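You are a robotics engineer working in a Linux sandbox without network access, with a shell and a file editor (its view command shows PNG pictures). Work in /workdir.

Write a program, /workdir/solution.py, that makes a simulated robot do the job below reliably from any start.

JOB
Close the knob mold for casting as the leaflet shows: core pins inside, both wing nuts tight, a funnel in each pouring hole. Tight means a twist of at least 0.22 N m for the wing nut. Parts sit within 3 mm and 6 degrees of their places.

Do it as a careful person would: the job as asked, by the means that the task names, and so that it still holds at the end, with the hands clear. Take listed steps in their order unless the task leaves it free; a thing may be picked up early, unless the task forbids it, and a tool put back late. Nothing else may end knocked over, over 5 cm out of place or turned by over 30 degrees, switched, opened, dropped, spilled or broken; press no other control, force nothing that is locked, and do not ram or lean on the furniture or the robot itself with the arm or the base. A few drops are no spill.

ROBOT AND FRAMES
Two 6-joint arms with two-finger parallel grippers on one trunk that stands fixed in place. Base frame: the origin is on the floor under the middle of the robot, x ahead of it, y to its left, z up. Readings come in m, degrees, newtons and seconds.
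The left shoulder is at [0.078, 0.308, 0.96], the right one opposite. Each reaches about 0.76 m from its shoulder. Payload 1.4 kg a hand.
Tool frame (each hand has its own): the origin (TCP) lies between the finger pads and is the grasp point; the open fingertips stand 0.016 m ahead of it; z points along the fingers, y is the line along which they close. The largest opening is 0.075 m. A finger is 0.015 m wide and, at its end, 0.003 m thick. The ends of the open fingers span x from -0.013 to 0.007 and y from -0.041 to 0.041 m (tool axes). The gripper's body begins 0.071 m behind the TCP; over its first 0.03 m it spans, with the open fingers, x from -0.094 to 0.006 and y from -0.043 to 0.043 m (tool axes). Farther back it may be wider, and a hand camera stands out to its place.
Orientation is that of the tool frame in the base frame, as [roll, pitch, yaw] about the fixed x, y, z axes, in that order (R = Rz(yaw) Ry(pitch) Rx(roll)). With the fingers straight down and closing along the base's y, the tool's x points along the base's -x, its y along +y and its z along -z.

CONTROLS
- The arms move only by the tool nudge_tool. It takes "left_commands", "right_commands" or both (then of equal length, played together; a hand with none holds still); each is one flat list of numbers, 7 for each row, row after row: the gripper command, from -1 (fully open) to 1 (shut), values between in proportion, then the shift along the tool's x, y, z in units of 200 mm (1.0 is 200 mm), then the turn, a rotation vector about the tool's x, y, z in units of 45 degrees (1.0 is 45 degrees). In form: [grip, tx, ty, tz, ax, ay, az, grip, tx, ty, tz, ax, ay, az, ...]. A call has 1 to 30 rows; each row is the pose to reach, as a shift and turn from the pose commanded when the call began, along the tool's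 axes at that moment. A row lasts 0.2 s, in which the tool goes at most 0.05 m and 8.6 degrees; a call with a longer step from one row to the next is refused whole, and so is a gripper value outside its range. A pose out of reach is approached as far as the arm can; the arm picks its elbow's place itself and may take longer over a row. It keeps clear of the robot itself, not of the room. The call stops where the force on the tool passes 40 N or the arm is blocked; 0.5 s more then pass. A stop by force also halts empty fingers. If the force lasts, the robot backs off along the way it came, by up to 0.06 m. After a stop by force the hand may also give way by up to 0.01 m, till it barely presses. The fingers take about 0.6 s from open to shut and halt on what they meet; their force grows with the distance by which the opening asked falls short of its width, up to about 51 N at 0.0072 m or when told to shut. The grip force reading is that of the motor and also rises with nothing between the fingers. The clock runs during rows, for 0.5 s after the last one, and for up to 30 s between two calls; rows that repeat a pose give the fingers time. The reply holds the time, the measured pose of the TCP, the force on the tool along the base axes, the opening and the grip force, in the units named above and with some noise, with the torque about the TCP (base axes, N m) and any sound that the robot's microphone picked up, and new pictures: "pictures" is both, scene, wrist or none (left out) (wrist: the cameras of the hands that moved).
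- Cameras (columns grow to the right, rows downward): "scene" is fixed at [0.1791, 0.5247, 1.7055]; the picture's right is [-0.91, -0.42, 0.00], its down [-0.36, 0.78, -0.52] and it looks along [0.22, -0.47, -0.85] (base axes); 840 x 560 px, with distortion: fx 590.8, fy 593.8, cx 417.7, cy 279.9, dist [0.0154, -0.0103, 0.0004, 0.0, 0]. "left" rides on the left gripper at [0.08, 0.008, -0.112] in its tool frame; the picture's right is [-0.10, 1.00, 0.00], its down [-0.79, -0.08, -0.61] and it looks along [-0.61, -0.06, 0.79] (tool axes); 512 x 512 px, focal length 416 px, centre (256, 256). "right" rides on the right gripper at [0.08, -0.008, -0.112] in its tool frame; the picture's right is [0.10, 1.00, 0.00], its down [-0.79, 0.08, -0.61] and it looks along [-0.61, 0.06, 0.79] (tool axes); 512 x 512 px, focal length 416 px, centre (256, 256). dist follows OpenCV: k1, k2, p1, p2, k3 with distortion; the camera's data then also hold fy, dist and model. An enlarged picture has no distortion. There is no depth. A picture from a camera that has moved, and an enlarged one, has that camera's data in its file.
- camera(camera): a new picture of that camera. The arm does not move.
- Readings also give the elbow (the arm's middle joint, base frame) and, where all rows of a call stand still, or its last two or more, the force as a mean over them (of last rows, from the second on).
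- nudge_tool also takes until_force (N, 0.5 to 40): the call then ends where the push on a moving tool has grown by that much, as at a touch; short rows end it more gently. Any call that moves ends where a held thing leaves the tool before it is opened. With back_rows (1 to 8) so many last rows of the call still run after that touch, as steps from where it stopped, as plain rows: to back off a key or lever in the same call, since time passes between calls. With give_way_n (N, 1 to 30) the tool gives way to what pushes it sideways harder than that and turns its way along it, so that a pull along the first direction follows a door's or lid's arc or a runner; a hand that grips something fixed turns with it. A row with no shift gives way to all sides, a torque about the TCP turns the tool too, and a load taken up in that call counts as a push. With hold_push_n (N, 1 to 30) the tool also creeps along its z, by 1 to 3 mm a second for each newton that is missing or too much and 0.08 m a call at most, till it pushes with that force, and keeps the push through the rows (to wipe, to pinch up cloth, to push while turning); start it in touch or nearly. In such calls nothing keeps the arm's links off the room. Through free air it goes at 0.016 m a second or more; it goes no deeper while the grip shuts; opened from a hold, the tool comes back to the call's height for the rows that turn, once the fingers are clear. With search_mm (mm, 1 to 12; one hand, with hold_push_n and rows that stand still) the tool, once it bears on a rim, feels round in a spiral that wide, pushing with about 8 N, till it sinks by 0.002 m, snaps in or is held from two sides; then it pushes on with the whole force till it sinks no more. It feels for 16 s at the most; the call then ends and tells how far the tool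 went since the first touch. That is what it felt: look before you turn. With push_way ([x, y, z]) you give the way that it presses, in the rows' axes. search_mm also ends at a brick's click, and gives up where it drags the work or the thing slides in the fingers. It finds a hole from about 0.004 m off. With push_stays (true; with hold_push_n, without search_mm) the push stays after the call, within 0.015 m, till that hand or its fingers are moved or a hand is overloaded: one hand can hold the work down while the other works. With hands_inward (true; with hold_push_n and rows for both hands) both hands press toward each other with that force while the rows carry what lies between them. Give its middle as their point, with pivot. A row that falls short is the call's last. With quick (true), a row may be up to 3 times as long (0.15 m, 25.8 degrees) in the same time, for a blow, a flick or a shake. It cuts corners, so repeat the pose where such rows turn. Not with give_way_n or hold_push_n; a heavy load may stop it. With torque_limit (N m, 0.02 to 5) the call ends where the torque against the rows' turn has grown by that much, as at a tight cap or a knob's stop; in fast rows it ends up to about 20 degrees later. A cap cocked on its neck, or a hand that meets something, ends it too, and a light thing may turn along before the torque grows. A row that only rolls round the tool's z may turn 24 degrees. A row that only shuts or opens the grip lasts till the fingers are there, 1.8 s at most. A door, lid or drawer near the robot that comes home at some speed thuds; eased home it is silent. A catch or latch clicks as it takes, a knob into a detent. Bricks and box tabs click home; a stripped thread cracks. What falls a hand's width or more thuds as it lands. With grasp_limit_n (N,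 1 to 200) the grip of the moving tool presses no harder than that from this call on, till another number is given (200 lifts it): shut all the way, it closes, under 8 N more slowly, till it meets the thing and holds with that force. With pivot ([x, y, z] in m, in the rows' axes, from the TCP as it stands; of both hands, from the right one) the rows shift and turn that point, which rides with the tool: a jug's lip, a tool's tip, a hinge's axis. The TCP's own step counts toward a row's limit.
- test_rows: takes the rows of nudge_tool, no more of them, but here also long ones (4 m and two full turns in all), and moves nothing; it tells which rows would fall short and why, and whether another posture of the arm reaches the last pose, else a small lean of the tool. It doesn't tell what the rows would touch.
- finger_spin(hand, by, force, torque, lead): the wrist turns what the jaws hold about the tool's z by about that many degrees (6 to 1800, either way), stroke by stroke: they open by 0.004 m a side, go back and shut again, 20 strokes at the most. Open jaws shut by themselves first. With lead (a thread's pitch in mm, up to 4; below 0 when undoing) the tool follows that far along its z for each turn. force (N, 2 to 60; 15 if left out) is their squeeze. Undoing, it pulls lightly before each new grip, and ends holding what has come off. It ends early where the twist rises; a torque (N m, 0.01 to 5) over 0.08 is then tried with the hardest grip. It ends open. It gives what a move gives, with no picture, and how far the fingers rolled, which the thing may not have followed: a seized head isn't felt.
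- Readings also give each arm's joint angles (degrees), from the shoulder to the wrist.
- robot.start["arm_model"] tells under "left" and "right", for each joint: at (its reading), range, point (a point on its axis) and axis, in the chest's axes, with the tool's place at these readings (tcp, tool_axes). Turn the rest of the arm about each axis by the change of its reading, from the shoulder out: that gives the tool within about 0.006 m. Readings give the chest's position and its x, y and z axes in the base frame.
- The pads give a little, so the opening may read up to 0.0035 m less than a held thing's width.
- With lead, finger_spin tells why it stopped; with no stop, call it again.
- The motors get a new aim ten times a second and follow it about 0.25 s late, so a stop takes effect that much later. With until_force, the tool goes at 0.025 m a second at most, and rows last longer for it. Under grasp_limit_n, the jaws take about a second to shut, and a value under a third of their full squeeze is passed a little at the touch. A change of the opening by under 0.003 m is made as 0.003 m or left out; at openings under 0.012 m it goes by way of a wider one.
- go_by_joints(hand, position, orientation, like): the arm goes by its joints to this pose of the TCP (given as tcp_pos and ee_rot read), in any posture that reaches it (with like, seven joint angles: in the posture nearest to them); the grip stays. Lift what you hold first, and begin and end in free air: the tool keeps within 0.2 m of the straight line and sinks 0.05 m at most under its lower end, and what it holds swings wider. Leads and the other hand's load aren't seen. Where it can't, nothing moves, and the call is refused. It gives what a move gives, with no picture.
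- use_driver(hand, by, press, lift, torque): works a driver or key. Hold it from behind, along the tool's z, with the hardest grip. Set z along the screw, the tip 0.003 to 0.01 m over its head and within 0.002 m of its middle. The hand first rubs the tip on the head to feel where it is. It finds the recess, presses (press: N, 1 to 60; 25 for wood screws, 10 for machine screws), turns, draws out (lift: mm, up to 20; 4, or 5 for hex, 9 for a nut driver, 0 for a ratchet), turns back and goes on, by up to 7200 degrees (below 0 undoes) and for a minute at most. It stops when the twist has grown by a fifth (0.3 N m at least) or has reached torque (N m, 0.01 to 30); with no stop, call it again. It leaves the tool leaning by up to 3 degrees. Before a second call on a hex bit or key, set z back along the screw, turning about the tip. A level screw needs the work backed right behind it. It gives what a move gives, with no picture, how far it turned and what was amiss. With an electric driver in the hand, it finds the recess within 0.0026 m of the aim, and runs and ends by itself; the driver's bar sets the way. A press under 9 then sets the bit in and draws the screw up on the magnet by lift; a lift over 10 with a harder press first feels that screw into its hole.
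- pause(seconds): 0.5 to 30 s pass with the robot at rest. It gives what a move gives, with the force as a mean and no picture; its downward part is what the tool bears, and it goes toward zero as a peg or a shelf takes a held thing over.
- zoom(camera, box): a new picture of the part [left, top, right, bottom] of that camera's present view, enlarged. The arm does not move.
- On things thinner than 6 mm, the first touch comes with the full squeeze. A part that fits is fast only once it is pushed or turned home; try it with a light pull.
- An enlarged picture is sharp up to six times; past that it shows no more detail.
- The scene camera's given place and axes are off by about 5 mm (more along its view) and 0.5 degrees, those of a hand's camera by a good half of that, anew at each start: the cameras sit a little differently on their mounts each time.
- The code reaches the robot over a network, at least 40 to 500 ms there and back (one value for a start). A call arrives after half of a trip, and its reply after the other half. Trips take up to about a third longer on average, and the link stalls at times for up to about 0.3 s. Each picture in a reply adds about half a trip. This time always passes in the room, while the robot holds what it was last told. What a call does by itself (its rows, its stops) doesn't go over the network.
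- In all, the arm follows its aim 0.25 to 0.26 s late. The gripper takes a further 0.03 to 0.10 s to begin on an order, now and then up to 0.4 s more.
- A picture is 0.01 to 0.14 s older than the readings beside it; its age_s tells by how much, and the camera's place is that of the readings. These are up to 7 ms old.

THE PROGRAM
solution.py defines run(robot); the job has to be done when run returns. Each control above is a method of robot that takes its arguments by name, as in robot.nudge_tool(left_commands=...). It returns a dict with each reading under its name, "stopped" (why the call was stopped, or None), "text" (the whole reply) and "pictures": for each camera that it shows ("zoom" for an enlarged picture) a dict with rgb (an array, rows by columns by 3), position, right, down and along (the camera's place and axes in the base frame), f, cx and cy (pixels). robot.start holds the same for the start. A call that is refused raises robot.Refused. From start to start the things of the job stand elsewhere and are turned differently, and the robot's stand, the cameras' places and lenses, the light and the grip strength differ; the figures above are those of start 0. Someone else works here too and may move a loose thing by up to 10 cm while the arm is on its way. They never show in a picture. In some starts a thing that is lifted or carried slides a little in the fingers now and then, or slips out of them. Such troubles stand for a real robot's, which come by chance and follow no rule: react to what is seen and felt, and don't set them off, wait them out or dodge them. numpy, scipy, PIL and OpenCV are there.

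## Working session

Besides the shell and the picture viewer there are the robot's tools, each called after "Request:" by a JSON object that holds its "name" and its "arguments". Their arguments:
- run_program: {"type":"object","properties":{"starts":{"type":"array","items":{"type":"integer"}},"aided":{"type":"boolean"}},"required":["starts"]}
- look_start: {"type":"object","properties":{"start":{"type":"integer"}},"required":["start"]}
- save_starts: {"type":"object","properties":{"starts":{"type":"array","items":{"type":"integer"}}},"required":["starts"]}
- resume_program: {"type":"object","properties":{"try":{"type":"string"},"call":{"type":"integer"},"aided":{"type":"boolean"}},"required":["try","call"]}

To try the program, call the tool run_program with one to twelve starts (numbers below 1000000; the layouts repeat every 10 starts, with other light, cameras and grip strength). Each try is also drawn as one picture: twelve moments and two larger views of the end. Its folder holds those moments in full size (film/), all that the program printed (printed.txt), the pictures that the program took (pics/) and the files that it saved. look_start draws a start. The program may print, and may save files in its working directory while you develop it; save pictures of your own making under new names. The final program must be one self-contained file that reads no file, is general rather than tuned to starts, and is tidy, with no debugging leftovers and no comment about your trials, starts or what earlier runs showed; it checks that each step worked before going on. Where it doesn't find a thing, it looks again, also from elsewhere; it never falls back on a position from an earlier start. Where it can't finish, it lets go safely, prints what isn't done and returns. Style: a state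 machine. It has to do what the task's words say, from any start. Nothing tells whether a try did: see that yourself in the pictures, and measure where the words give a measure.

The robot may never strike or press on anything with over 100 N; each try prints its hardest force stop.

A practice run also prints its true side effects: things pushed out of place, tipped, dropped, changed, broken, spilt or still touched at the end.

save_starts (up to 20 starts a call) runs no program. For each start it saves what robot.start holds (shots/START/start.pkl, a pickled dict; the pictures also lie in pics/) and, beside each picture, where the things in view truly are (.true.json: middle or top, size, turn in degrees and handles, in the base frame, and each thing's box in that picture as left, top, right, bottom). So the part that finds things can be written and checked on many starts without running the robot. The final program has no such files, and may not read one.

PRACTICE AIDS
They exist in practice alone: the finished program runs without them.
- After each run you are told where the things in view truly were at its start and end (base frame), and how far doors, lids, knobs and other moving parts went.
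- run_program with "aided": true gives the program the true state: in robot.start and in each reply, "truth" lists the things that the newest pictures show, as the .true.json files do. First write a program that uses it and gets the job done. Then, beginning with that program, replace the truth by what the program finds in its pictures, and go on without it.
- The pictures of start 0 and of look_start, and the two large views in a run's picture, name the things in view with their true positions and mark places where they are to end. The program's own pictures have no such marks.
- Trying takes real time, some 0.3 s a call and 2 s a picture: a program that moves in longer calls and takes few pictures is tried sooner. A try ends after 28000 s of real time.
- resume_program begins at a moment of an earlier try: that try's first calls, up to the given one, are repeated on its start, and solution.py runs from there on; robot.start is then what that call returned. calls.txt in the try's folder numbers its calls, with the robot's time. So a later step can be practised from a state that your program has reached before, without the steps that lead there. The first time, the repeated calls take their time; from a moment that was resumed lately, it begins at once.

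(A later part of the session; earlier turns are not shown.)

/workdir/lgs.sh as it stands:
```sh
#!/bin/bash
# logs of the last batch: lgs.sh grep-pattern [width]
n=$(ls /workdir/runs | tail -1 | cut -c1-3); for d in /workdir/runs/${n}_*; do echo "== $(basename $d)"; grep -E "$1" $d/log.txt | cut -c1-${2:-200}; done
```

Request:
{"name": "run_program", "arguments": {"starts": [120,121,122,129,130,131,132,133,135,136,138,139], "aided": true}}

```text
start 120: the program ran to its end; ended at 2840 s after 1746 calls; force stops 2, the hardest at 40 N; side effects: none; picture: runs/053_start120/film.png
truly, at the start (base frame, m): pink mold half middle [0.387, -0.032, 0.765], turned -30.0 degrees; teal mold half middle [0.666, 0.273, 0.765], turned 137.0 degrees; clamp plate middle [0.635, -0.155, 0.766], turned -90.0 degrees; core pin middle [0.377, 0.13, 0.766], turned -135.0 degrees; small funnel middle [0.414, -0.204, 0.773], turned 139.0 degrees; core pin middle [0.623, 0.017, 0.766], turned -171.0 degrees; small funnel middle [0.368, -0.277, 0.762], turned 20.0 degrees; wing nut middle [0.401, 0.058, 0.759], turned 171.0 degrees; wing nut middle [0.572, 0.176, 0.759], turned 177.0 degrees; clamp base middle [0.525, 0.035, 0.795], turned -90.0 degrees; mold project board middle [0.535, 0.035, 0.755], turned -90.0 degrees
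truly, at the end (base frame, m): pink mold half middle [0.508, 0.09, 0.781], turned -130.0 degrees; teal mold half middle [0.509, 0.09, 0.804], turned 50.0 degrees; clamp plate middle [0.51, 0.091, 0.823], turned -130.0 degrees; small funnel middle [0.494, 0.072, 0.833], turned -150.0 degrees; core pin middle [0.493, 0.071, 0.789], turned 106.0 degrees; small funnel middle [0.524, 0.109, 0.833], turned 73.0 degrees; wing nut middle [0.561, 0.153, 0.839], turned -9.0 degrees; wing nut middle [0.456, 0.027, 0.84], turned 96.0 degrees
The mold is closed: core pins inside, both wing nuts tight, a funnel in each pouring hole.

start 121: the program ran to its end; ended at 1790 s after 1005 calls; force stops 0; side effects: none; picture: runs/053_start121/film.png
truly, at the start (base frame, m): pink mold half middle [0.404, 0.001, 0.765], turned 25.0 degrees; teal mold half middle [0.665, 0.045, 0.765], turned -144.0 degrees; clamp plate middle [0.635, -0.155, 0.766], turned -90.0 degrees; core pin middle [0.643, 0.129, 0.766], turned 164.0 degrees; small funnel middle [0.363, -0.295, 0.762], turned 123.0 degrees; core pin middle [0.56, 0.239, 0.766], turned -106.0 degrees; small funnel middle [0.538, -0.286, 0.773], turned -127.0 degrees; wing nut middle [0.402, -0.235, 0.759], turned -90.0 degrees; wing nut middle [0.384, 0.092, 0.759], turned -4.0 degrees; clamp base middle [0.525, 0.035, 0.795], turned -90.0 degrees; mold project board middle [0.535, 0.035, 0.755], turned -90.0 degrees
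truly, at the end (base frame, m): pink mold half middle [0.51, 0.036, 0.78], turned -100.0 degrees; teal mold half middle [0.51, 0.037, 0.804], turned 80.0 degrees; clamp plate middle [0.509, 0.037, 0.823], turned -100.0 degrees; core pin middle [0.505, 0.012, 0.789], turned 82.0 degrees; small funnel middle [0.514, 0.061, 0.833], turned 172.0 degrees; small funnel middle [0.506, 0.014, 0.833], turned -33.0 degrees; wing nut middle [0.524, 0.117, 0.839], turned 52.0 degrees; wing nut middle [0.495, -0.044, 0.839], turned 20.0 degrees
The mold is closed: core pins inside, both wing nuts tight, a funnel in each pouring hole.

start 122: the program ran to its end; ended at 2353 s after 1037 calls; force stops 1, the hardest at 40 N; side effects: none; picture: runs/053_start122/film.png
truly, at the start (base frame, m): pink mold half middle [0.411, 0.344, 0.765], turned 24.0 degrees; teal mold half middle [0.641, 0.076, 0.765], turned -86.0 degrees; clamp plate middle [0.635, -0.105, 0.766], turned -90.0 degrees; core pin middle [0.507, 0.29, 0.766], turned -55.0 degrees; small funnel middle [0.363, 0.1, 0.762], turned 158.0 degrees; core pin middle [0.383, -0.014, 0.766], turned -57.0 degrees; small funnel middle [0.568, -0.176, 0.773], turned -63.0 degrees; wing nut middle [0.389, -0.072, 0.759], turned -121.0 degrees; wing nut middle [0.38, -0.139, 0.759], turned -114.0 degrees; clamp base middle [0.525, 0.085, 0.795], turned -90.0 degrees; mold project board middle [0.535, 0.085, 0.755], turned -90.0 degrees
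truly, at the end (base frame, m): pink mold half middle [0.512, 0.087, 0.78], turned -101.0 degrees; teal mold half middle [0.512, 0.087, 0.804], turned -101.0 degrees; clamp plate middle [0.511, 0.088, 0.823], turned -101.0 degrees; small funnel middle [0.516, 0.111, 0.833], turned 160.0 degrees; small funnel middle [0.507, 0.064, 0.833], turned -31.0 degrees; wing nut middle [0.496, 0.007, 0.839], turned 5.0 degrees; wing nut middle [0.527, 0.168, 0.839], turned -172.0 degrees
The mold is closed: core pins inside, both wing nuts tight, a funnel in each pouring hole.

start 129: the program ran to its end; ended at 2156 s after 1116 calls; force stops 0; side effects: none; picture: runs/053_start129/film.png
truly, at the start (base frame, m): pink mold half middle [0.416, 0.362, 0.765], turned -178.0 degrees; teal mold half middle [0.568, 0.155, 0.765], turned 90.0 degrees; clamp plate middle [0.535, -0.155, 0.766], turned -90.0 degrees; core pin middle [0.504, -0.031, 0.766], turned 89.0 degrees; small funnel middle [0.385, -0.13, 0.773], turned -165.0 degrees; core pin middle [0.507, 0.148, 0.766], turned -50.0 degrees; small funnel middle [0.249, -0.256, 0.752], turned 93.0 degrees; wing nut middle [0.437, -0.122, 0.759], turned -98.0 degrees; wing nut middle [0.341, 0.007, 0.759], turned 31.0 degrees; clamp base middle [0.425, 0.035, 0.795], turned -90.0 degrees; mold project board middle [0.435, 0.035, 0.755], turned -90.0 degrees; mold leaflet middle [0.721, 0.12, 0.873], turned -92.0 degrees
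truly, at the end (base frame, m): pink mold half middle [0.423, 0.038, 0.78], turned 89.0 degrees; teal mold half middle [0.423, 0.039, 0.804], turned -91.0 degrees; clamp plate middle [0.423, 0.039, 0.823], turned -91.0 degrees; core pin middle [0.424, 0.062, 0.789], turned 101.0 degrees; small funnel middle [0.423, 0.015, 0.833], turned -151.0 degrees; core pin middle [0.423, 0.014, 0.789], turned -20.0 degrees; small funnel middle [0.423, 0.062, 0.833], turned -151.0 degrees; wing nut middle [0.422, -0.044, 0.839], turned -167.0 degrees; wing nut middle [0.425, 0.12, 0.839], turned -36.0 degrees; green t-shirt middle [0.615, -0.474, 0.775], its own corners (two of the hem, then the upper outer ends) [[0.572, -0.474, 0.745], [0.615, -0.49, 0.745], [0.664, -0.554, 0.745], [0.604, -0.368, 0.747]], the middle of its top edge [0.665, -0.449, 0.745], 20% lying open; purple t-shirt middle [0.625, 0.544, 0.775], its own corners (two of the hem, then the upper outer ends) [[0.668, 0.544, 0.745], [0.625, 0.56, 0.745], [0.576, 0.624, 0.745], [0.636, 0.438, 0.747]], the middle of its top edge [0.575, 0.519, 0.745], 20% lying open; shirt basket middle [0.62, 0.54, 0.765], turned -90.0 degrees; shirt basket middle [0.62, -0.47, 0.765], turned -90.0 degrees
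The mold is closed: core pins inside, both wing nuts tight, a funnel in each pouring hole.

start 130: the program ran to its end; ended at 4960 s after 1950 calls; force stops 1, the hardest at 40 N; side effects: none; picture: runs/053_start130/film.png
truly, at the start (base frame, m): pink mold half middle [0.387, -0.032, 0.765], turned -30.0 degrees; teal mold half middle [0.666, 0.273, 0.765], turned 137.0 degrees; clamp plate middle [0.635, -0.155, 0.766], turned -90.0 degrees; core pin middle [0.377, 0.13, 0.766], turned -135.0 degrees; small funnel middle [0.414, -0.204, 0.773], turned 139.0 degrees; core pin middle [0.623, 0.017, 0.766], turned -171.0 degrees; small funnel middle [0.368, -0.277, 0.762], turned 20.0 degrees; wing nut middle [0.401, 0.058, 0.759], turned 171.0 degrees; wing nut middle [0.572, 0.176, 0.759], turned 177.0 degrees; clamp base middle [0.525, 0.035, 0.795], turned -90.0 degrees; mold project board middle [0.535, 0.035, 0.755], turned -90.0 degrees
truly, at the end (base frame, m): pink mold half middle [0.522, 0.037, 0.78], turned -93.0 degrees; teal mold half middle [0.522, 0.038, 0.804], turned 87.0 degrees; clamp plate middle [0.522, 0.038, 0.823], turned -93.0 degrees; small funnel middle [0.385, -0.077, 0.773], turned 13.0 degrees; small funnel middle [0.521, 0.015, 0.833], turned 48.0 degrees; wing nut middle [0.518, -0.045, 0.839], turned -2.0 degrees; wing nut middle [0.526, 0.119, 0.839], turned 155.0 degrees
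Not done: 1 x funnel not in place. Last trouble: the funnel is not where it was.

start 131: the program ran to its end; ended at 1735 s after 1075 calls; force stops 0; side effects: none; picture: runs/053_start131/film.png
truly, at the start (base frame, m): pink mold half middle [0.404, 0.001, 0.765], turned 25.0 degrees; teal mold half middle [0.665, 0.045, 0.765], turned -144.0 degrees; clamp plate middle [0.635, -0.155, 0.766], turned -90.0 degrees; core pin middle [0.643, 0.129, 0.766], turned 164.0 degrees; small funnel middle [0.363, -0.295, 0.762], turned 123.0 degrees; core pin middle [0.56, 0.239, 0.766], turned -106.0 degrees; small funnel middle [0.538, -0.286, 0.773], turned -127.0 degrees; wing nut middle [0.402, -0.235, 0.759], turned -90.0 degrees; wing nut middle [0.384, 0.092, 0.759], turned -4.0 degrees; clamp base middle [0.525, 0.035, 0.795], turned -90.0 degrees; mold project board middle [0.535, 0.035, 0.755], turned -90.0 degrees
truly, at the end (base frame, m): pink mold half middle [0.524, 0.036, 0.78], turned -92.0 degrees; teal mold half middle [0.525, 0.036, 0.804], turned 88.0 degrees; clamp plate middle [0.525, 0.037, 0.823], turned -92.0 degrees; small funnel middle [0.524, 0.013, 0.833], turned -133.0 degrees; small funnel middle [0.526, 0.061, 0.833], turned -53.0 degrees; wing nut middle [0.526, 0.118, 0.839], turned 14.0 degrees; wing nut middle [0.521, -0.046, 0.839], turned -1.0 degrees
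The mold is closed: core pins inside, both wing nuts tight, a funnel in each pouring hole.

start 132: the program ran to its end; ended at 2143 s after 1193 calls; force stops 0; side effects: none; picture: runs/053_start132/film.png
truly, at the start (base frame, m): pink mold half middle [0.411, 0.344, 0.765], turned 24.0 degrees; teal mold half middle [0.641, 0.076, 0.765], turned -86.0 degrees; clamp plate middle [0.635, -0.105, 0.766], turned -90.0 degrees; core pin middle [0.507, 0.29, 0.766], turned -55.0 degrees; small funnel middle [0.363, 0.1, 0.762], turned 158.0 degrees; core pin middle [0.383, -0.014, 0.766], turned -57.0 degrees; small funnel middle [0.568, -0.176, 0.773], turned -63.0 degrees; wing nut middle [0.389, -0.072, 0.759], turned -121.0 degrees; wing nut middle [0.38, -0.139, 0.759], turned -114.0 degrees; clamp base middle [0.525, 0.085, 0.795], turned -90.0 degrees; mold project board middle [0.535, 0.085, 0.755], turned -90.0 degrees
truly, at the end (base frame, m): pink mold half middle [0.524, 0.092, 0.781], turned -91.0 degrees; teal mold half middle [0.524, 0.092, 0.804], turned -91.0 degrees; clamp plate middle [0.523, 0.093, 0.823], turned -92.0 degrees; core pin middle [0.523, 0.068, 0.789], turned -46.0 degrees; small funnel middle [0.524, 0.116, 0.833], turned 19.0 degrees; small funnel middle [0.522, 0.068, 0.833], turned -3.0 degrees; wing nut middle [0.525, 0.174, 0.839], turned -46.0 degrees; wing nut middle [0.521, 0.01, 0.84], turned 44.0 degrees
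The mold is closed: core pins inside, both wing nuts tight, a funnel in each pouring hole.

start 133: the program ran to its end; ended at 1375 s after 713 calls; force stops 0; side effects: none; picture: runs/053_start133/film.png
truly, at the start (base frame, m): pink mold half middle [0.308, 0.387, 0.765], turned -128.0 degrees; teal mold half middle [0.496, 0.318, 0.765], turned 50.0 degrees; clamp plate middle [0.535, -0.105, 0.766], turned -90.0 degrees; core pin middle [0.315, 0.077, 0.766], turned -64.0 degrees; small funnel middle [0.472, -0.176, 0.773], turned 168.0 degrees; core pin middle [0.309, 0.018, 0.766], turned 14.0 degrees; small funnel middle [0.332, -0.265, 0.752], turned -27.0 degrees; wing nut middle [0.323, 0.154, 0.759], turned -154.0 degrees; wing nut middle [0.61, 0.069, 0.751], turned -59.0 degrees; clamp base middle [0.425, 0.085, 0.795], turned -90.0 degrees; mold project board middle [0.435, 0.085, 0.755], turned -90.0 degrees
truly, at the end (base frame, m): pink mold half middle [0.425, 0.085, 0.78], turned 90.0 degrees; teal mold half middle [0.426, 0.086, 0.804], turned -90.0 degrees; clamp plate middle [0.425, 0.086, 0.823], turned -91.0 degrees; core pin middle [0.425, 0.061, 0.789], turned -20.0 degrees; small funnel middle [0.426, 0.11, 0.833], turned 145.0 degrees; core pin middle [0.425, 0.109, 0.789], turned -106.0 degrees; small funnel middle [0.425, 0.063, 0.833], turned -151.0 degrees; wing nut middle [0.426, 0.167, 0.839], turned -67.0 degrees; green t-shirt middle [0.615, -0.424, 0.775], its own corners (two of the hem, then the upper outer ends) [[0.572, -0.424, 0.745], [0.615, -0.44, 0.745], [0.664, -0.504, 0.745], [0.604, -0.318, 0.747]], the middle of its top edge [0.666, -0.399, 0.745], 20% lying open; shirt basket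 middle [0.62, -0.42, 0.765], turned -90.0 degrees
The mold is closed: core pins inside, both wing nuts tight, a funnel in each pouring hole.

start 135: the program ran to its end; ended at 1491 s after 771 calls; force stops 0; side effects: none; picture: runs/053_start135/film.png
truly, at the start (base frame, m): pink mold half middle [0.388, 0.114, 0.765], turned -1.0 degrees; teal mold half middle [0.455, 0.315, 0.765], turned -128.0 degrees; clamp plate middle [0.635, -0.155, 0.766], turned -90.0 degrees; core pin middle [0.396, -0.068, 0.766], turned 49.0 degrees; small funnel middle [0.394, -0.245, 0.773], turned -17.0 degrees; core pin middle [0.406, -0.031, 0.766], turned -24.0 degrees; small funnel middle [0.439, 0.032, 0.773], turned -125.0 degrees; wing nut middle [0.648, -0.023, 0.759], turned 28.0 degrees; wing nut middle [0.365, 0.028, 0.751], turned -24.0 degrees; clamp base middle [0.525, 0.035, 0.795], turned -90.0 degrees; mold project board middle [0.535, 0.035, 0.755], turned -90.0 degrees
truly, at the end (base frame, m): pink mold half middle [0.521, 0.035, 0.78], turned -94.0 degrees; teal mold half middle [0.521, 0.035, 0.804], turned 86.0 degrees; clamp plate middle [0.522, 0.036, 0.823], turned -95.0 degrees; small funnel middle [0.52, 0.012, 0.833], turned 39.0 degrees; small funnel middle [0.524, 0.059, 0.833], turned -159.0 degrees; wing nut middle [0.527, 0.117, 0.839], turned 108.0 degrees; wing nut middle [0.515, -0.047, 0.839], turned -169.0 degrees
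The mold is closed: core pins inside, both wing nuts tight, a funnel in each pouring hole.

start 136: the program ran to its end; ended at 1358 s after 725 calls; force stops 0; side effects: none; picture: runs/053_start136/film.png
truly, at the start (base frame, m): pink mold half middle [0.458, 0.388, 0.765], turned 126.0 degrees; teal mold half middle [0.573, 0.245, 0.765], turned 73.0 degrees; clamp plate middle [0.535, -0.005, 0.766], turned -90.0 degrees; core pin middle [0.53, 0.483, 0.766], turned 121.0 degrees; small funnel middle [0.444, -0.063, 0.773], turned 97.0 degrees; core pin middle [0.454, 0.501, 0.766], turned 146.0 degrees; small funnel middle [0.41, -0.135, 0.773], turned -102.0 degrees; wing nut middle [0.329, 0.154, 0.759], turned -79.0 degrees; wing nut middle [0.267, 0.209, 0.75], turned 25.0 degrees; clamp base middle [0.425, 0.185, 0.795], turned -90.0 degrees; mold project board middle [0.435, 0.185, 0.755], turned -90.0 degrees
truly, at the end (base frame, m): pink mold half middle [0.425, 0.185, 0.78], turned -91.0 degrees; teal mold half middle [0.425, 0.185, 0.804], turned 89.0 degrees; clamp plate middle [0.425, 0.185, 0.823], turned -91.0 degrees; core pin middle [0.425, 0.21, 0.789], turned 90.0 degrees; small funnel middle [0.425, 0.162, 0.833], turned 171.0 degrees; core pin middle [0.424, 0.162, 0.789], turned 57.0 degrees; small funnel middle [0.425, 0.209, 0.833], turned -163.0 degrees; wing nut middle [0.425, 0.267, 0.839], turned 130.0 degrees; wing nut middle [0.424, 0.103, 0.839], turned 130.0 degrees; clamp base middle [0.425, 0.185, 0.795], turned -91.0 degrees; green t-shirt middle [0.615, -0.324, 0.775], its own corners (two of the hem, then the upper outer ends) [[0.572, -0.324, 0.745], [0.615, -0.34, 0.745], [0.664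, -0.404, 0.745], [0.604, -0.218, 0.747]], the middle of its top edge [0.666, -0.299, 0.745], 20% lying open; mold project board middle [0.435, 0.185, 0.755], turned -90.0 degrees; shirt basket middle [0.62, -0.32, 0.765], turned -90.0 degrees
The mold is closed: core pins inside, both wing nuts tight, a funnel in each pouring hole.

start 138: the program ran to its end; ended at 1557 s after 760 calls; force stops 0; side effects: none; picture: runs/053_start138/film.png
truly, at the start (base frame, m): pink mold half middle [0.284, 0.476, 0.765], turned -120.0 degrees; teal mold half middle [0.425, 0.409, 0.765], turned 177.0 degrees; clamp plate middle [0.485, -0.005, 0.766], turned -90.0 degrees; core pin middle [0.574, 0.346, 0.746], turned 89.0 degrees; small funnel middle [0.552, 0.012, 0.762], turned 79.0 degrees; core pin middle [0.467, 0.223, 0.766], turned -44.0 degrees; small funnel middle [0.553, -0.075, 0.762], turned -5.0 degrees; wing nut middle [0.336, 0.001, 0.759], turned 61.0 degrees; wing nut middle [0.419, -0.05, 0.759], turned -9.0 degrees; clamp base middle [0.375, 0.185, 0.795], turned -90.0 degrees; mold project board middle [0.385, 0.185, 0.755], turned -90.0 degrees; green t-shirt middle [0.565, -0.324, 0.775], its own corners (two of the hem, then the upper outer ends) [[0.522, -0.324, 0.745], [0.565, -0.34, 0.745], [0.614, -0.404, 0.745], [0.554, -0.218, 0.747]], the middle of its top edge [0.615, -0.299, 0.745], 20% lying open; shirt basket middle [0.57, -0.32, 0.765], turned -90.0 degrees; mold leaflet middle [0.693, 0.238, 0.873], turned -91.0 degrees
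truly, at the end (base frame, m): pink mold half middle [0.374, 0.185, 0.78], turned -90.0 degrees; teal mold half middle [0.374, 0.185, 0.804], turned 91.0 degrees; clamp plate middle [0.374, 0.186, 0.823], turned -90.0 degrees; core pin middle [0.374, 0.161, 0.789], turned 158.0 degrees; small funnel middle [0.374, 0.161, 0.833], turned -6.0 degrees; core pin middle [0.374, 0.209, 0.789], turned 136.0 degrees; small funnel middle [0.374, 0.209, 0.833], turned 55.0 degrees; wing nut middle [0.374, 0.267, 0.839], turned 111.0 degrees; green t-shirt middle [0.565, -0.324, 0.775], its own corners (two of the hem, then the upper outer ends) [[0.522, -0.324, 0.745], [0.565, -0.34, 0.745], [0.614, -0.404, 0.745], [0.554, -0.218, 0.747]], the middle of its top edge [0.615, -0.299, 0.745], 20% lying open; clamp base middle [0.374, 0.185, 0.795], turned -90.0 degrees; shirt basket middle [0.57, -0.32, 0.765], turned -90.0 degrees; mold project board middle [0.385, 0.185, 0.755], turned -90.0 degrees
The mold is closed: core pins inside, both wing nuts tight, a funnel in each pouring hole.

start 139: the program ran to its end; ended at 1757 s after 880 calls; force stops 0; side effects: none; picture: runs/053_start139/film.png
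truly, at the start (base frame, m): pink mold half middle [0.416, 0.362, 0.765], turned -178.0 degrees; teal mold half middle [0.568, 0.155, 0.765], turned 90.0 degrees; clamp plate middle [0.535, -0.155, 0.766], turned -90.0 degrees; core pin middle [0.504, -0.031, 0.766], turned 89.0 degrees; small funnel middle [0.385, -0.13, 0.773], turned -165.0 degrees; core pin middle [0.507, 0.148, 0.766], turned -50.0 degrees; small funnel middle [0.249, -0.256, 0.752], turned 93.0 degrees; wing nut middle [0.437, -0.122, 0.759], turned -98.0 degrees; wing nut middle [0.341, 0.008, 0.759], turned 31.0 degrees; green t-shirt middle [0.616, -0.474, 0.775], its own corners (two of the hem, then the upper outer ends) [[0.572, -0.474, 0.745], [0.615, -0.49, 0.745], [0.664, -0.554, 0.745], [0.605, -0.368, 0.747]], the middle of its top edge [0.666, -0.449, 0.745], 20% lying open; purple t-shirt middle [0.625, 0.544, 0.775], its own corners (two of the hem, then the upper outer ends) [[0.668, 0.544, 0.745], [0.625, 0.56, 0.745], [0.576, 0.624, 0.745], [0.635, 0.438, 0.747]], the middle of its top edge [0.574, 0.52, 0.745], 20% lying open; shirt basket middle [0.62, 0.54, 0.765], turned -90.0 degrees; shirt basket middle [0.62, -0.47, 0.765], turned -90.0 degrees
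truly, at the end (base frame, m): pink mold half middle [0.418, 0.035, 0.78], turned 85.0 degrees; teal mold half middle [0.418, 0.036, 0.804], turned -95.0 degrees; clamp plate middle [0.418, 0.036, 0.823], turned -95.0 degrees; core pin middle [0.42, 0.059, 0.789], turned 157.0 degrees; small funnel middle [0.416, 0.012, 0.833], turned 57.0 degrees; core pin middle [0.416, 0.011, 0.789], turned 142.0 degrees; small funnel middle [0.42, 0.059, 0.833], turned -140.0 degrees; wing nut middle [0.41, -0.047, 0.839], turned 129.0 degrees; wing nut middle [0.425, 0.117, 0.839], turned -46.0 degrees; green t-shirt middle [0.616, -0.474, 0.775], its own corners (two of the hem, then the upper outer ends) [[0.572, -0.474, 0.745], [0.615, -0.49, 0.745], [0.664, -0.554, 0.745], [0.605, -0.368, 0.747]], the middle of its top edge [0.666, -0.449, 0.745], 20% lying open; purple t-shirt middle [0.625, 0.544, 0.775], its own corners (two of the hem, then the upper outer ends) [[0.668, 0.544, 0.745], [0.625, 0.56, 0.745], [0.576, 0.624, 0.745], [0.635, 0.438, 0.747]], the middle of its top edge [0.574, 0.52, 0.745], 20% lying open; shirt basket middle [0.62, 0.54, 0.765], turned -90.0 degrees; shirt basket middle [0.62, -0.47, 0.765], turned -90.0 degrees
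The mold is closed: core pins inside, both wing nuts tight, a funnel in each pouring hole.
```

```bash
cd /workdir; ./lgs.sh 'SETBACK|ODD|push |RIDDEN|SECOND' 120 | cut -c1-130 | head -150
```

```text
== 053_start120
[193 458s] SECOND viewpoint
[196 462s] SETBACK INSERT the mold is not where it was
[311 623s] SETBACK TAKE the fingers did not get to the core pin
[314 626s] SETBACK TAKE the core pin is not where it was
[460 872s] push clamp plate right [625.0, -135.0, 764.0] [-29. -1.2 0. 0. 0. 0. ] 32
[530 992s] ODD grasp
[531 993s] SETBACK TAKE there is no way on with the wing nut
[646 1268s] SETBACK TAKE the fingers missed the wing nut
[656 1341s] SETBACK TAKE the wing nut is not where it was
[675 1393s] SETBACK TAKE the fingers missed the wing nut
[865 1761s] SETBACK SCREW a wing nut is not to be seen on its stud
[901 1828s] SETBACK SCREW a wing nut is not to be seen on its stud
[949 1894s] SETBACK SCREW a wing nut does not run down its stud
[1506 2544s] SETBACK TIGHTEN the fingers did not get round a wing nut
== 053_start121
[280 573s] push clamp plate right [648.0, -150.0, 765.0] [-29. -0.2 0. 0. 0. 0. ] 40
[299 601s] SETBACK TAKE the fingers missed the clamp plate
[302 617s] push clamp plate right [633.0, -146.0, 767.0] [-17. 0.1 0. 0. 0. 0. ] 32
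[306 626s] SETBACK TAKE the clamp plate is not where it was
[318 645s] SETBACK TAKE there is no way on with the clamp plate
[750 1434s] SETBACK TIGHTEN the fingers do not come off a wing nut
[836 1543s] SETBACK TIGHTEN the fingers do not come off a wing nut
[866 1588s] SETBACK TIGHTEN the fingers do not come off a wing nut
== 053_start122
[334 875s] push clamp plate right [635.0, -114.0, 761.0] [-29. 0.2 0. 0. 0. 0. ] 32
[469 1218s] push wing nut right [376.0, -149.0, 760.0] [27. 46.8 0. 0. 0. 0. ] 0
[765 1878s] SETBACK TIGHTEN a wing nut is not to be seen on its stud
[839 2006s] SETBACK TIGHTEN the fingers did not get round a wing nut
[854 2039s] SETBACK TIGHTEN the fingers did not get round a wing nut
== 053_start129
[560 1167s] ODD grasp
[561 1168s] SETBACK TAKE there is no way on with the wing nut
== 053_start130
[405 685s] push clamp plate right [625.0, -139.0, 762.0] [-29. -0.9 0. 0. 0. 0. ] 32
[871 1525s] SETBACK TIGHTEN the fingers do not come off a wing nut
[907 1575s] SETBACK TIGHTEN the fingers do not come off a wing nut
[1166 1907s] SETBACK TAKE the funnel is not where it was
[1255 2049s] push funnel right [473.0, -164.0, 772.0] [-54. 0. 0. 0. 0. 0.] 0
[1283 2144s] push funnel right [439.0, -158.0, 775.0] [-25.1 14.5 0. 0. 0. 0. ] 0
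[1293 2191s] push funnel right [425.0, -153.0, 774.0] [-14.5 25.1 0. 0. 0. 0. ] 0
[1303 2237s] push funnel right [418.0, -142.0, 780.0] [-14.5 25.1 0. 0. 0. 0. ] 0
[1313 2284s] push funnel right [412.0, -129.0, 778.0] [-14.5 25.1 0. 0. 0. 0. ] 0
[1324 2332s] push funnel right [406.0, -114.0, 774.0] [7.5 -28. 0. 0. 0. 0. ] 8
[1344 2396s] push funnel right [410.0, -125.0, 774.0] [-14.5 25.1 0. 0. 0. 0. ] 0
[1363 2460s] push funnel right [404.0, -113.0, 773.0] [-14.5 25.1 0. 0. 0. 0. ] 0
[1373 2510s] push funnel right [401.0, -104.0, 775.0] [-20.5 20.5 0. 0. 0. 0. ] 0
[1383 2558s] push funnel right [393.0, -95.0, 775.0] [14.5 -25.1 0. 0. 0. 0. ] 0
[1402 2621s] push funnel right [400.0, -109.0, 773.0] [-14.5 25.1 0. 0. 0. 0. ] 0
[1415 2682s] push funnel left [392.0, -95.0, 775.0] [14.5 -25.1 0. 0. 0. 0. ] 0
[1429 2742s] push funnel right [397.0, -108.0, 776.0] [14.5 -25.1 0. 0. 0. 0. ] 0
[1439 2791s] push funnel right [404.0, -118.0, 776.0] [-14.5 25.1 0. 0. 0. 0. ] 0
[1450 2841s] push funnel right [398.0, -104.0, 775.0] [14.5 -25.1 0. 0. 0. 0. ] 0
[1460 2892s] push funnel right [402.0, -118.0, 773.0] [14.5 -25.1 0. 0. 0. 0. ] 0
[1472 2948s] push funnel left [410.0, -131.0, 778.0] [14.5 -25.1 0. 0. 0. 0. ] 16
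[1484 3004s] push funnel right [417.0, -144.0, 776.0] [-14.5 25.1 0. 0. 0. 0. ] 16
[1494 3051s] push funnel right [414.0, -131.0, 774.0] [-14.5 25.1 0. 0. 0. 0. ] 0
[1504 3103s] push funnel right [406.0, -119.0, 775.0] [-14.5 25.1 0. 0. 0. 0. ] 0
[1515 3153s] push funnel right [399.0, -106.0, 774.0] [-14.5 25.1 0. 0. 0. 0. ] 0
[1525 3202s] push funnel right [393.0, -96.0, 775.0] [14.5 -25.1 0. 0. 0. 0. ] 0
[1544 3268s] push funnel right [398.0, -106.0, 774.0] [-14.5 25.1 0. 0. 0. 0. ] 0
[1554 3315s] push funnel right [394.0, -95.0, 775.0] [14.5 -25.1 0. 0. 0. 0. ] 0
[1567 3374s] push funnel left [404.0, -110.0, 775.0] [7.5 -28. 0. 0. 0. 0. ] 8
[1588 3448s] push funnel right [410.0, -123.0, 774.0] [-14.5 25.1 0. 0. 0. 0. ] 0
[1599 3500s] push funnel right [404.0, -112.0, 775.0] [-14.5 25.1 0. 0. 0. 0. ] 0
[1610 3551s] push funnel right [398.0, -103.0, 775.0] [-14.5 25.1 0. 0. 0. 0. ] 0
[1622 3604s] push funnel right [391.0, -94.0, 775.0] [14.5 -25.1 0. 0. 0. 0. ] 0
[1642 3669s] push funnel right [398.0, -109.0, 773.0] [14.5 -25.1 0. 0. 0. 0. ] 0
[1654 3722s] push funnel right [401.0, -115.0, 773.0] [14.5 -25.1 0. 0. 0. 0. ] 0
[1666 3776s] push funnel right [406.0, -124.0, 776.0] [14.5 -25.1 0. 0. 0. 0. ] 0
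[1688 3845s] push funnel right [414.0, -135.0, 773.0] [-14.5 25.1 0. 0. 0. 0. ] 0
[1699 3893s] push funnel right [408.0, -124.0, 773.0] [-14.5 25.1 0. 0. 0. 0. ] 0
[1713 3954s] push funnel left [405.0, -112.0, 775.0] [7.5 -28. 0. 0. 0. 0. ] 8
[1726 4010s] push funnel right [411.0, -128.0, 776.0] [-14.5 25.1 0. 0. 0. 0. ] 0
[1740 4072s] push funnel left [406.0, -115.0, 775.0] [7.5 -28. 0. 0. 0. 0. ] 8
[1753 4128s] push funnel right [413.0, -131.0, 778.0] [-14.5 25.1 0. 0. 0. 0. ] 0
[1772 4192s] push funnel right [407.0, -117.0, 773.0] [-14.5 25.1 0. 0. 0. 0. ] 0
[1782 4239s] push funnel right [400.0, -108.0, 774.0] [-14.5 25.1 0. 0. 0. 0. ] 0
[1792 4289s] push funnel right [394.0, -93.0, 775.0] [-20.5 20.5 0. 0. 0. 0. ] 8
[1816 4364s] push funnel right [386.0, -82.0, 775.0] [14.5 -25.1 0. 0. 0. 0. ] 0
[1826 4412s] push funnel right [390.0, -95.0, 776.0] [-14.5 25.1 0. 0. 0. 0. ] 0
[1839 4473s] push funnel left [384.0, -81.0, 775.0] [14.5 -25.1 0. 0. 0. 0. ] 0
[1852 4530s] push funnel right [389.0, -95.0, 776.0] [-14.5 25.1 0. 0. 0. 0. ] 16
[1864 4590s] push funnel left [383.0, -83.0, 775.0] [-14.5 25.1 0. 0. 0. 0. ] 8
[1875 4636s] push funnel left [375.0, -68.0, 775.0] [14.5 -25.1 0. 0. 0. 0. ] 0
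[1885 4682s] push funnel left [385.0, -83.0, 776.0] [14.5 -25.1 0. 0. 0. 0. ] 16
[1896 4736s] push funnel right [385.0, -100.0, 780.0] [-7.5 28. 0. 0. 0. 0. ] 0
[1907 4785s] push funnel right [384.0, -86.0, 778.0] [-14.5 25.1 0. 0. 0. 0. ] 0
[1920 4845s] push funnel left [379.0, -74.0, 776.0] [14.5 -25.1 0. 0. 0. 0. ] 0
[1931 4895s] push funnel right [391.0, -88.0, 775.0] [-20.5 20.5 0. 0. 0. 0. ] 8
[1942 4947s] push funnel right [379.0, -78.0, 775.0] [-14.5 25.1 0. 0. 0. 0. ] 0
== 053_start131
[304 573s] push clamp plate right [649.0, -150.0, 763.0] [-29. -0.3 0. 0. 0. 0. ] 32
== 053_start132
[249 561s] push clamp plate right [637.0, -114.0, 762.0] [-23. 0.2 0. 0. 0. 0. ] 32
[574 1276s] SETBACK TIGHTEN the fingers did not get round a wing nut
== 053_start133
[90 269s] push wing nut left [609.0, 55.0, 751.0] [0. -54. 0. 0. 0. 0.] 24
[622 1234s] SETBACK TAKE the funnel is not where it was
== 053_start135
[208 436s] push clamp plate right [633.0, -151.0, 763.0] [-29. -0.4 0. 0. 0. 0. ] 32
[641 1311s] SETBACK TIGHTEN the fingers did not get round a wing nut
== 053_start136
[272 578s] SETBACK RELAY the wing nut slipped out of the fingers
== 053_start138
[167 408s] SETBACK TAKE the fingers did not get to the core pin
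[333 746s] SETBACK TAKE the fingers missed the wing nut
== 053_start139
[92 273s] SETBACK TAKE the pink mold half is not where it was
[247 567s] ODD grasp
[248 569s] SETBACK TAKE there is no way on with the wing nut
[337 801s] SETBACK TAKE the fingers did not get to the wing nut
```

```bash
cd /workdir; awk -F'[][ ]' '$2>=1130 && $2<=1300' runs/053_start130/log.txt | cut -c1-200 | head -90; cat src/i_plan.py
```

```text
[1135 1861s] <nudge_tool> {} stopped in row 4 (left hand): the held thing left the tool; the commanded pose is now the measured one
[1137 1862s] unrest [-0.7 1.1 -1.1 0.2 0.4 -0. ]
[1139 1864s] mold 0.889 664 [-3.7 -0.2 -0.9 -0.6 -0.1 -0.3]
[1140 1864s] nut 0.797 [81.8, -0.4, 77.3] 77.7 [82.1, -0.2, 77.2] -112
[1140 1864s] tighten left True 60 0.253 0.06/0/15/0 0.12/1/10/2 0.21/5/14/1 0.33/4/12/2 0.31/6/11/2 0.45/10/14/2 0.58/12/14/2
[1142 1869s] mold 0.907 213 [0.2 -3.9 1.5 -1. -0.5 -0.6]
[1143 1869s] nut 0.813 [-83.1, -1.1, 76.6] 77.1 [-82.6, -0.5, 77.0] -84.6
[1151 1884s] <nudge_tool> {} stopped in row 2 (left hand): the arm was blocked (hand on something outside); the commanded pose is now the measured one
[1161 1895s] <nudge_tool> {} stopped in row 6 (left hand): the held thing left the tool; the commanded pose is now the measured one
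[1162 1895s] mold 0.931 259 [-1. 1.7 -2.3 -0.1 0.6 -0. ]
[1163 1895s] nut 0.763 [-83.2, -0.7, 76.9] 77.2 [-82.7, -0.6, 77.1] -88.8
[1163 1895s] tighten left True 75 4.2 0.13/0/18/0 0.01/0/17/2 -0.01/0/-1/11 0.06/0/19/6 0.12/2/15/6 0.24/5/15/7 0.38/7/15/8 0.32/9/14/10 0.47/12/14/11 0.43/13/16/11 0.44/14/16/11 0.53/15/16/11
[1163 1895s] >> CHOOSE
[1163 1895s] plan funnel right 0.694 True w 0.034 lean put 28.9 part tilt 1.36
[1163 1895s] >> TAKE
[1166 1907s] spot funnel 0.296 275 [15.7 -0.3 0.4 14. 15.9 -60.3]
[1166 1907s] SETBACK TAKE the funnel is not where it was
[1166 1907s] >> RECOVER
[1167 1910s] >> CHOOSE
[1167 1910s] >> SEARCH
[1170 1914s] try funnel 0.907 1 180
[1170 1914s] colour funnel 0
[1170 1914s] examine [482.0, -159.0, 751.0] True funnel
[1170 1914s] found [('nnel', 361, -270, 764, 0), ('nnel', 473, -164, 772, 180)]
[1170 1914s] >> CHOOSE
[1170 1914s] plan funnel right 1.41 True w 0.034 lean put 28.9 part tilt 1.36
[1170 1914s] >> TAKE
[1172 1921s] spot funnel 0.947 276 [-1. 3.1 -1.9 -0.3 0.6 -0. ]
[1172 1921s] approach [-0.7 3.3 -1.9 -0.3 0.6 -0. ] lean 29.2
[1175 1924s] straddle False [0.4 -0.3 0.3 -0.2 -0.1 0. ] [2.2, -0.2, -1.9]
[1176 1926s] closed 0.0327 50.9 [0.8 -0.6 0.8 -0.2 -0.4 0.1]
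[1178 1927s] >> INSERT
[1182 1934s] mold 0.741 673 [-5.3 7.8 1. 1.4 -0.5 0.1]
[1185 1938s] hover [-0.8 -1.7 22.7 0.1 -0.1 0.1]
[1188 1941s] hover [0.7 -0.9 20.4 -0.2 -0.5 0.2]
[1191 1944s] hover [0.6 -0.1 20.4 -0.1 -0.1 0.1]
[1192 1947s] down [5.7 4.5 18. 1.1 -1. 0. ] [-0.9, -0.2, 5.4]
[1194 1947s] seen [5.6 4.6 19.5 1.2 -0.9 0. ]
[1195 1950s] slid [6.8 5.5 20.9 1.7 -1.8 -0.1] [4.4, 1.5, 4.1]
[1197 1950s] seen [6.6 5.4 19.6 1.7 -1.7 -0.1]
[1198 1953s] slid [6.2 5. 18.6 1.4 -1.6 0.1] [-5.7, -4.0, 2.2]
[1200 1953s] seen [6.6 5.7 19.6 1.4 -1.6 0.1]
[1203 1957s] hover [-0.8 -0.2 19.1 -0. 0.1 -0.1]
[1204 1960s] down [5.8 4.4 17.2 1. -1.1 -0.1] [3.2, 0.8, 6.3]
[1206 1960s] seen [6.2 4.2 17.8 1. -1. -0.1]
[1207 1963s] slid [6.8 4.4 18.7 1.4 -1.9 -0.1] [1.9, 0.7, 3.1]
[1209 1963s] seen [6.6 4.8 18. 1.4 -1.8 -0.1]
[1210 1966s] slid [6.5 4.9 17.2 1.3 -1.7 0. ] [2.9, 1.2, 5.3]
[1212 1966s] seen [6.5 5. 17.9 1.4 -1.7 0. ]
[1215 1969s] load 0.842 240 0.56 [1.9 -0. -4. -0. 0.9 0. ]
[1215 1969s] hover [-1.1 -2.2 21. -0.9 0.4 -0. ]
[1216 1973s] down [6.5 3.4 18.6 1.2 -1.3 -0.2] [5.2, 1.4, 6.9]
[1218 1973s] seen [6.5 3.3 18.7 1.2 -1.3 -0.2]
[1219 1976s] slid [6.5 3.3 18.4 1.2 -1.4 0. ] [2.1, 0.1, 5.4]
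[1221 1976s] seen [6.6 3.6 18.8 1.3 -1.4 0. ]
[1222 1979s] slid [6.8 3.8 18.9 1.4 -1.7 -0. ] [2.5, 1.1, 5.7]
[1224 1979s] seen [6.7 3.8 18.8 1.4 -1.6 -0. ]
[1227 1982s] hover [-0.6 -1.6 19.1 -0.3 0.1 -0. ]
[1228 1986s] down [5.7 4.6 17. 0.9 -1.2 -0. ] [-1.0, -0.5, 5.8]
[1230 1986s] seen [6. 4.4 17.5 1. -1.1 -0. ]
[1231 1988s] slid [6.6 5. 17.7 1.3 -1.5 0. ] [2.0, 0.6, 4.8]
[1233 1988s] seen [6.6 5. 17.6 1.3 -1.5 0. ]
[1234 1991s] slid [6.5 5. 17.4 1.1 -1.6 0. ] [1.9, -0.9, 6.4]
[1236 1991s] seen [6.6 5.2 17.6 1.2 -1.6 0. ]
[1244 2000s] hover [-0.4 0.1 21.5 0.3 -0.1 -0.1]
[1245 2003s] down [-0.8 0. 8.9 0.1 0.1 0.1] [0.9, 0.1, 1.6]
[1246 2005s] seat [-0.3 0.9 -0.4 0. 0. 0. ] [0.2, -0.7, 6.7]
[1251 2008s] PLACED funnel 1 0.939 262 [-3.4 0.1 3. 0.2 0.9 -0. ]
[1254 2014s] mold 0.711 704 [-0.8 -3. 1.2 0.3 -0.3 0.1]
[1254 2014s] PLACED funnel 2 0.613 478 [0.6 -0.7 0.4 -1.7 1.3 -0. ]
[1254 2014s] colour funnel 0
[1254 2014s] >> CHOOSE
[1254 2014s] >> PUSH
[1255 2049s] push funnel right [473.0, -164.0, 772.0] [-54. 0. 0. 0. 0. 0.] 0
[1256 2049s] spot funnel 0.829 206 [3.5 -0.6 0.8 -0. 0.2 -4.8]
[1262 2058s] >> CHOOSE
[1262 2058s] >> SEARCH
[1265 2062s] examine [500.0, -34.0, 838.0] True None
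[1266 2062s] examine [587.0, -85.0, 751.0] True None
[1267 2062s] examine [524.0, -30.0, 851.0] True None
[1268 2062s] examine [496.0, -217.0, 770.0] True None
[1269 2062s] examine [428.0, -221.0, 770.0] True None
[1270 2062s] examine [500.0, -45.0, 827.0] True None
[1280 2101s] examine [463.0, -190.0, 751.0] True None
[1281 2101s] try funnel 0.868 0.833 179
[1281 2101s] colour funnel 0
[1281 2101s] examine [448.0, -171.0, 751.0] False funnel
[1281 2101s] found [('nnel', 439, -158, 775, 179)]
[1281 2101s] >> CHOOSE
[1281 2101s] >> PUSH


# ---------------------------------------------------------------- choosing arm, grasp and way

def strain(arm, poses, opening, rise=25 * MM):
    """A cost for working at each pose of the tool and up to a rise above it, infinite where the arm can't."""
    room = np.minimum(arm.room(poses, opening), arm.chain.room(arm.joints(raised(poses, rise))) + 2 * DEG) / DEG
    lean = np.arccos(np.clip(-poses[..., 2, 2], -1, 1)) / DEG
    return np.where(room < 3, np.inf, np.maximum(14 - room, 0) ** 2 / 40 + (lean / 35) ** 2)


class Station:
    """A place where a part is taken up or let go: for each arm and grasp, the best pose of the tool and its cost."""

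    def __init__(self, arms, relief, grasps, poses, costs=0.0, slack=0.0, rise=25 * MM):
        tools = np.asarray(poses)[:, None] @ np.array([grasp.pose for grasp in grasps])
        level = (np.abs(tools[..., 2, 1]) < np.sin(30 * DEG)) & (tools[..., 2, 2] < -np.cos(66 * DEG))
        for i, grasp in enumerate(grasps):
            if grasp.rough:
                level[:, i] &= np.asarray(poses)[:, 2, :3] @ grasp.up > np.cos(30 * DEG)
        table = np.full((len(arms), *level.shape), np.inf)
        openings = np.array([grasp.opening for grasp in grasps])
        for opening in set(openings):
            asked = level & (openings == opening)
            table[:, asked] = [strain(arm, tools[asked], opening, rise) for arm in arms]
            asked = np.isfinite(table).any(0) & (openings == opening)
            table[:, asked] += relief.crowding(raised(tools[asked], slack), opening)
        table += np.reshape(costs, (-1, 1))
        self.costs, best = table.min(1), table.argmin(1)
        self.tools, self.parts = tools[best, np.arange(len(grasps))], np.asarray(poses)[best]


class Leg:
    """One carry: the arm, its grasp, and the part's pose at the end, which is either its seat or a stop on the mat."""

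    def __init__(self, arm, grasp, end, final, cost):
        self.arm, self.grasp, self.end, self.final, self.cost = arm, grasp, end, final, cost
        self.thing = self.start = None      # the part, and its pose at the outset as this grasp sees it


def free_spots(relief, kind, arms):
    """Places on the mat with room for the part: (pose of the spot, its cost), a few turns at each of a few places."""
    x, y, yaw = (a.ravel() for a in np.meshgrid(np.arange(-0.14, 0.14, 0.015), np.arange(-0.3, 0.31, 0.015),
                                                np.arange(12) * np.pi / 6))
    half = np.ptp(apply(kind.rests[0][0], kind.corners), axis=0)[:2] / 2
    footprint = np.array([(u, v, 0) for u in np.linspace(-1, 1, 13) * half[0] for v in np.linspace(-1, 1, 5) * half[1]])
    spots = np.tile(np.eye(4), (len(x), 1, 1))
    spots[:, :3, :3], spots[:, 0, 3], spots[:, 1, 3] = Rotation.from_euler('z', yaw).as_matrix(), x, y
    on_mat = (np.abs(footprint @ spots[:, :2, :3].transpose(0, 2, 1) + spots[:, None, :2, 3]) < (0.15, 0.32)).all((1, 2))
    spots, yaw = relief.board @ spots[on_mat], yaw[on_mat]
    gaps = relief.gaps(spots, footprint)
    clutter = cv2.GaussianBlur(np.clip(relief.height - MAT_Z, 0, 0.05), (0, 0), 18)[relief._cells(spots[:, :3, 3])]
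    chosen = []
    for arm in arms:
        reach = np.linalg.norm(spots[:, :2, 3] - arm.chain.foot[:2], axis=1)
        cost = np.where(gaps[:, 1] < -MM, np.inf, 300 * clutter + (gaps[:, 2] < -MM) + ((reach - 0.39) / 0.08) ** 2)
        for angle in set(yaw):
            left = np.where(yaw == angle, cost, np.inf)
            for _ in range(3):
                best = left.argmin()
                if np.isfinite(left[best]):
                    chosen.append((spots[best], min(0.3 * left[best], 3.0)))
                left[np.linalg.norm(spots[:, :2, 3] - spots[best, :2, 3], axis=1) < 0.09] = np.inf
    return chosen


def plan_carry(arms, relief, kind, grasps, outset, goal, direct):
    """The first leg of the cheapest way to a station, by way of the mat where need be or where it may not be direct.

    outset is the cost of beginning with each arm and grasp."""
    extra = np.array([grasp.cost for grasp in grasps])
    options = [(goal.costs + (0 if direct else np.inf), goal, True)]
    if (outset + extra + options[0][0]).min() > 9:
        stops = []
        for spot, spot_cost in free_spots(relief, kind, arms):
            for rest, puts in kind.rests:
                take = Station(arms, relief, grasps, kind.equals(spot @ rest))
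                poses, costs = zip(*((T, 3 * off) for put, off in puts for T in kind.equals(spot @ put)))
                stops.append((take, take if len(puts) == 1 else Station(arms, relief, grasps, poses, costs), spot_cost + 6))
        for _ in range(3):
            onward = np.min([goal.costs, *(costs for costs, _, _ in options)], axis=0)
            options[1:] = [(put.costs + cost + (take.costs + extra + onward).min(), put, False)
                           for take, put, cost in stops]
    costs, station, final = min(options, key=lambda option: (outset + extra + option[0]).min())
    total = outset + extra + costs
    best = np.unravel_index(total.argmin(), total.shape)
    if not np.isfinite(total[best]):
        return None
    return Leg(arms[best[0]], grasps[best[1]], station.parts[best], final, float(total[best]))


def plan_push(arms, around, relief, thing):
    """An arm, and its poses before and after a push with shut fingers that leaves a thing easier to take; or None.

    The relief around the thing is without it."""
    kind, start = thing.kind, raised(thing.pose, around.lift(thing))
    middle, corners = apply(start, kind.middle), apply(start, kind.corners)
    outline = np.vstack([kind.corners, kind.shape.edges[::3, :3]])
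    extra = np.array([grasp.cost for grasp in kind.grasps])

    def prospect(step):
        stray = (20 if kind.small else 3) * DEG
        ends = [shift(*(middle + step)) @ turn(EZ, yaw) @ shift(*-middle) @ start for yaw in (-stray, 0, stray)]
        far = min(norm((middle + step - arm.chain.foot)[:2]) for arm in arms)
        return np.mean([min((Station(arms, around, kind.grasps, kind.equals(T)).costs + extra).min(), 30 + 200 * abs(far - 0.39))
                        for T in ends])

    def stances(arm, spot):
        axis = np.cross(unit((middle - arm.chain.foot) * (1, 1, 0)), EZ)
        return np.array([shift(*spot) @ shift(z=lean / 12 * MM) @ turn(axis, lean * DEG) @ tool_turn(yaw) @ shift(z=-15 * MM)
                         for lean in range(0, 49, 8) for yaw in range(0, 360, 15)])

    def borne(way, length):
        """Whether the thing's middle is still over what it rests on, a little past the end of a push."""
        line = middle + (length + 6 * MM) * way + np.outer(np.linspace(-1, 1, 60), np.cross(EZ, way)) * span
        return around.top(line).max() > bottom - 4 * MM

    bottom, span = corners[:, 2].min(), 0.4 * np.ptp(kind.corners[:, 0])
    if kind.small:
        angles, lengths = np.arange(0, 360, 15) * DEG, (0.025, 0.05, 0.08)
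    else:
        angles, lengths = heading(start[:3, 0]) + np.arange(4) * np.pi / 2, (0.013, 0.019, 0.025, 0.05)
    best, outlook = (np.inf, None), prospect(np.zeros(3))
    for angle, length in product(angles, lengths):
        way = np.array([np.cos(angle), np.sin(angle), 0])
        path = np.array([shift(*(way * s)) @ start for s in np.arange(5 * MM, length + 0.01, 5 * MM)])
        end = middle + length * way
        inside = (np.abs(apply(inv(around.board), end)[:2]) < (0.2, 0.36)).all() and end[0] > STAND_X + 0.07
        if not inside or around.gaps(path, outline)[:, 0].min() < -3 * MM or not (kind.small or borne(way, length)):
            continue
        touch = middle - ((middle - corners) @ way).max() * way
        touch[2] = bottom + 2.5 * MM if kind.small else max(around.at(touch - 8 * MM * way, 1) + 2.5 * MM, bottom - 3.5 * MM)
        ways = []
        for arm, spare in product(arms, np.arange(8, 29, 5) * MM):
            firsts, lasts = stances(arm, touch - spare * way), stances(arm, touch + (length - spare + 4 * MM) * way)
            costs = np.maximum(strain(arm, firsts, 0.0), strain(arm, lasts, 0.0))
            stages = (firsts, relief), (raised(firsts, 0.02), relief), ((firsts + lasts) / 2, around), (lasts, around)
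            for poses, room in stages:
                costs[costs < np.inf] += 0.3 * room.crowding(poses[costs < np.inf], 0.0)
            ways.append((costs.min() + 70 * spare, (arm, firsts[costs.argmin()], lasts[costs.argmin()])))
        cost, push = min(ways, key=lambda option: option[0])
        if cost < best[0] and (after := prospect(length * way)) < max(outlook + 2, 30):
            best = min(best, (cost + 20 * length + after, push), key=lambda option: option[0])
    return best[1]
```

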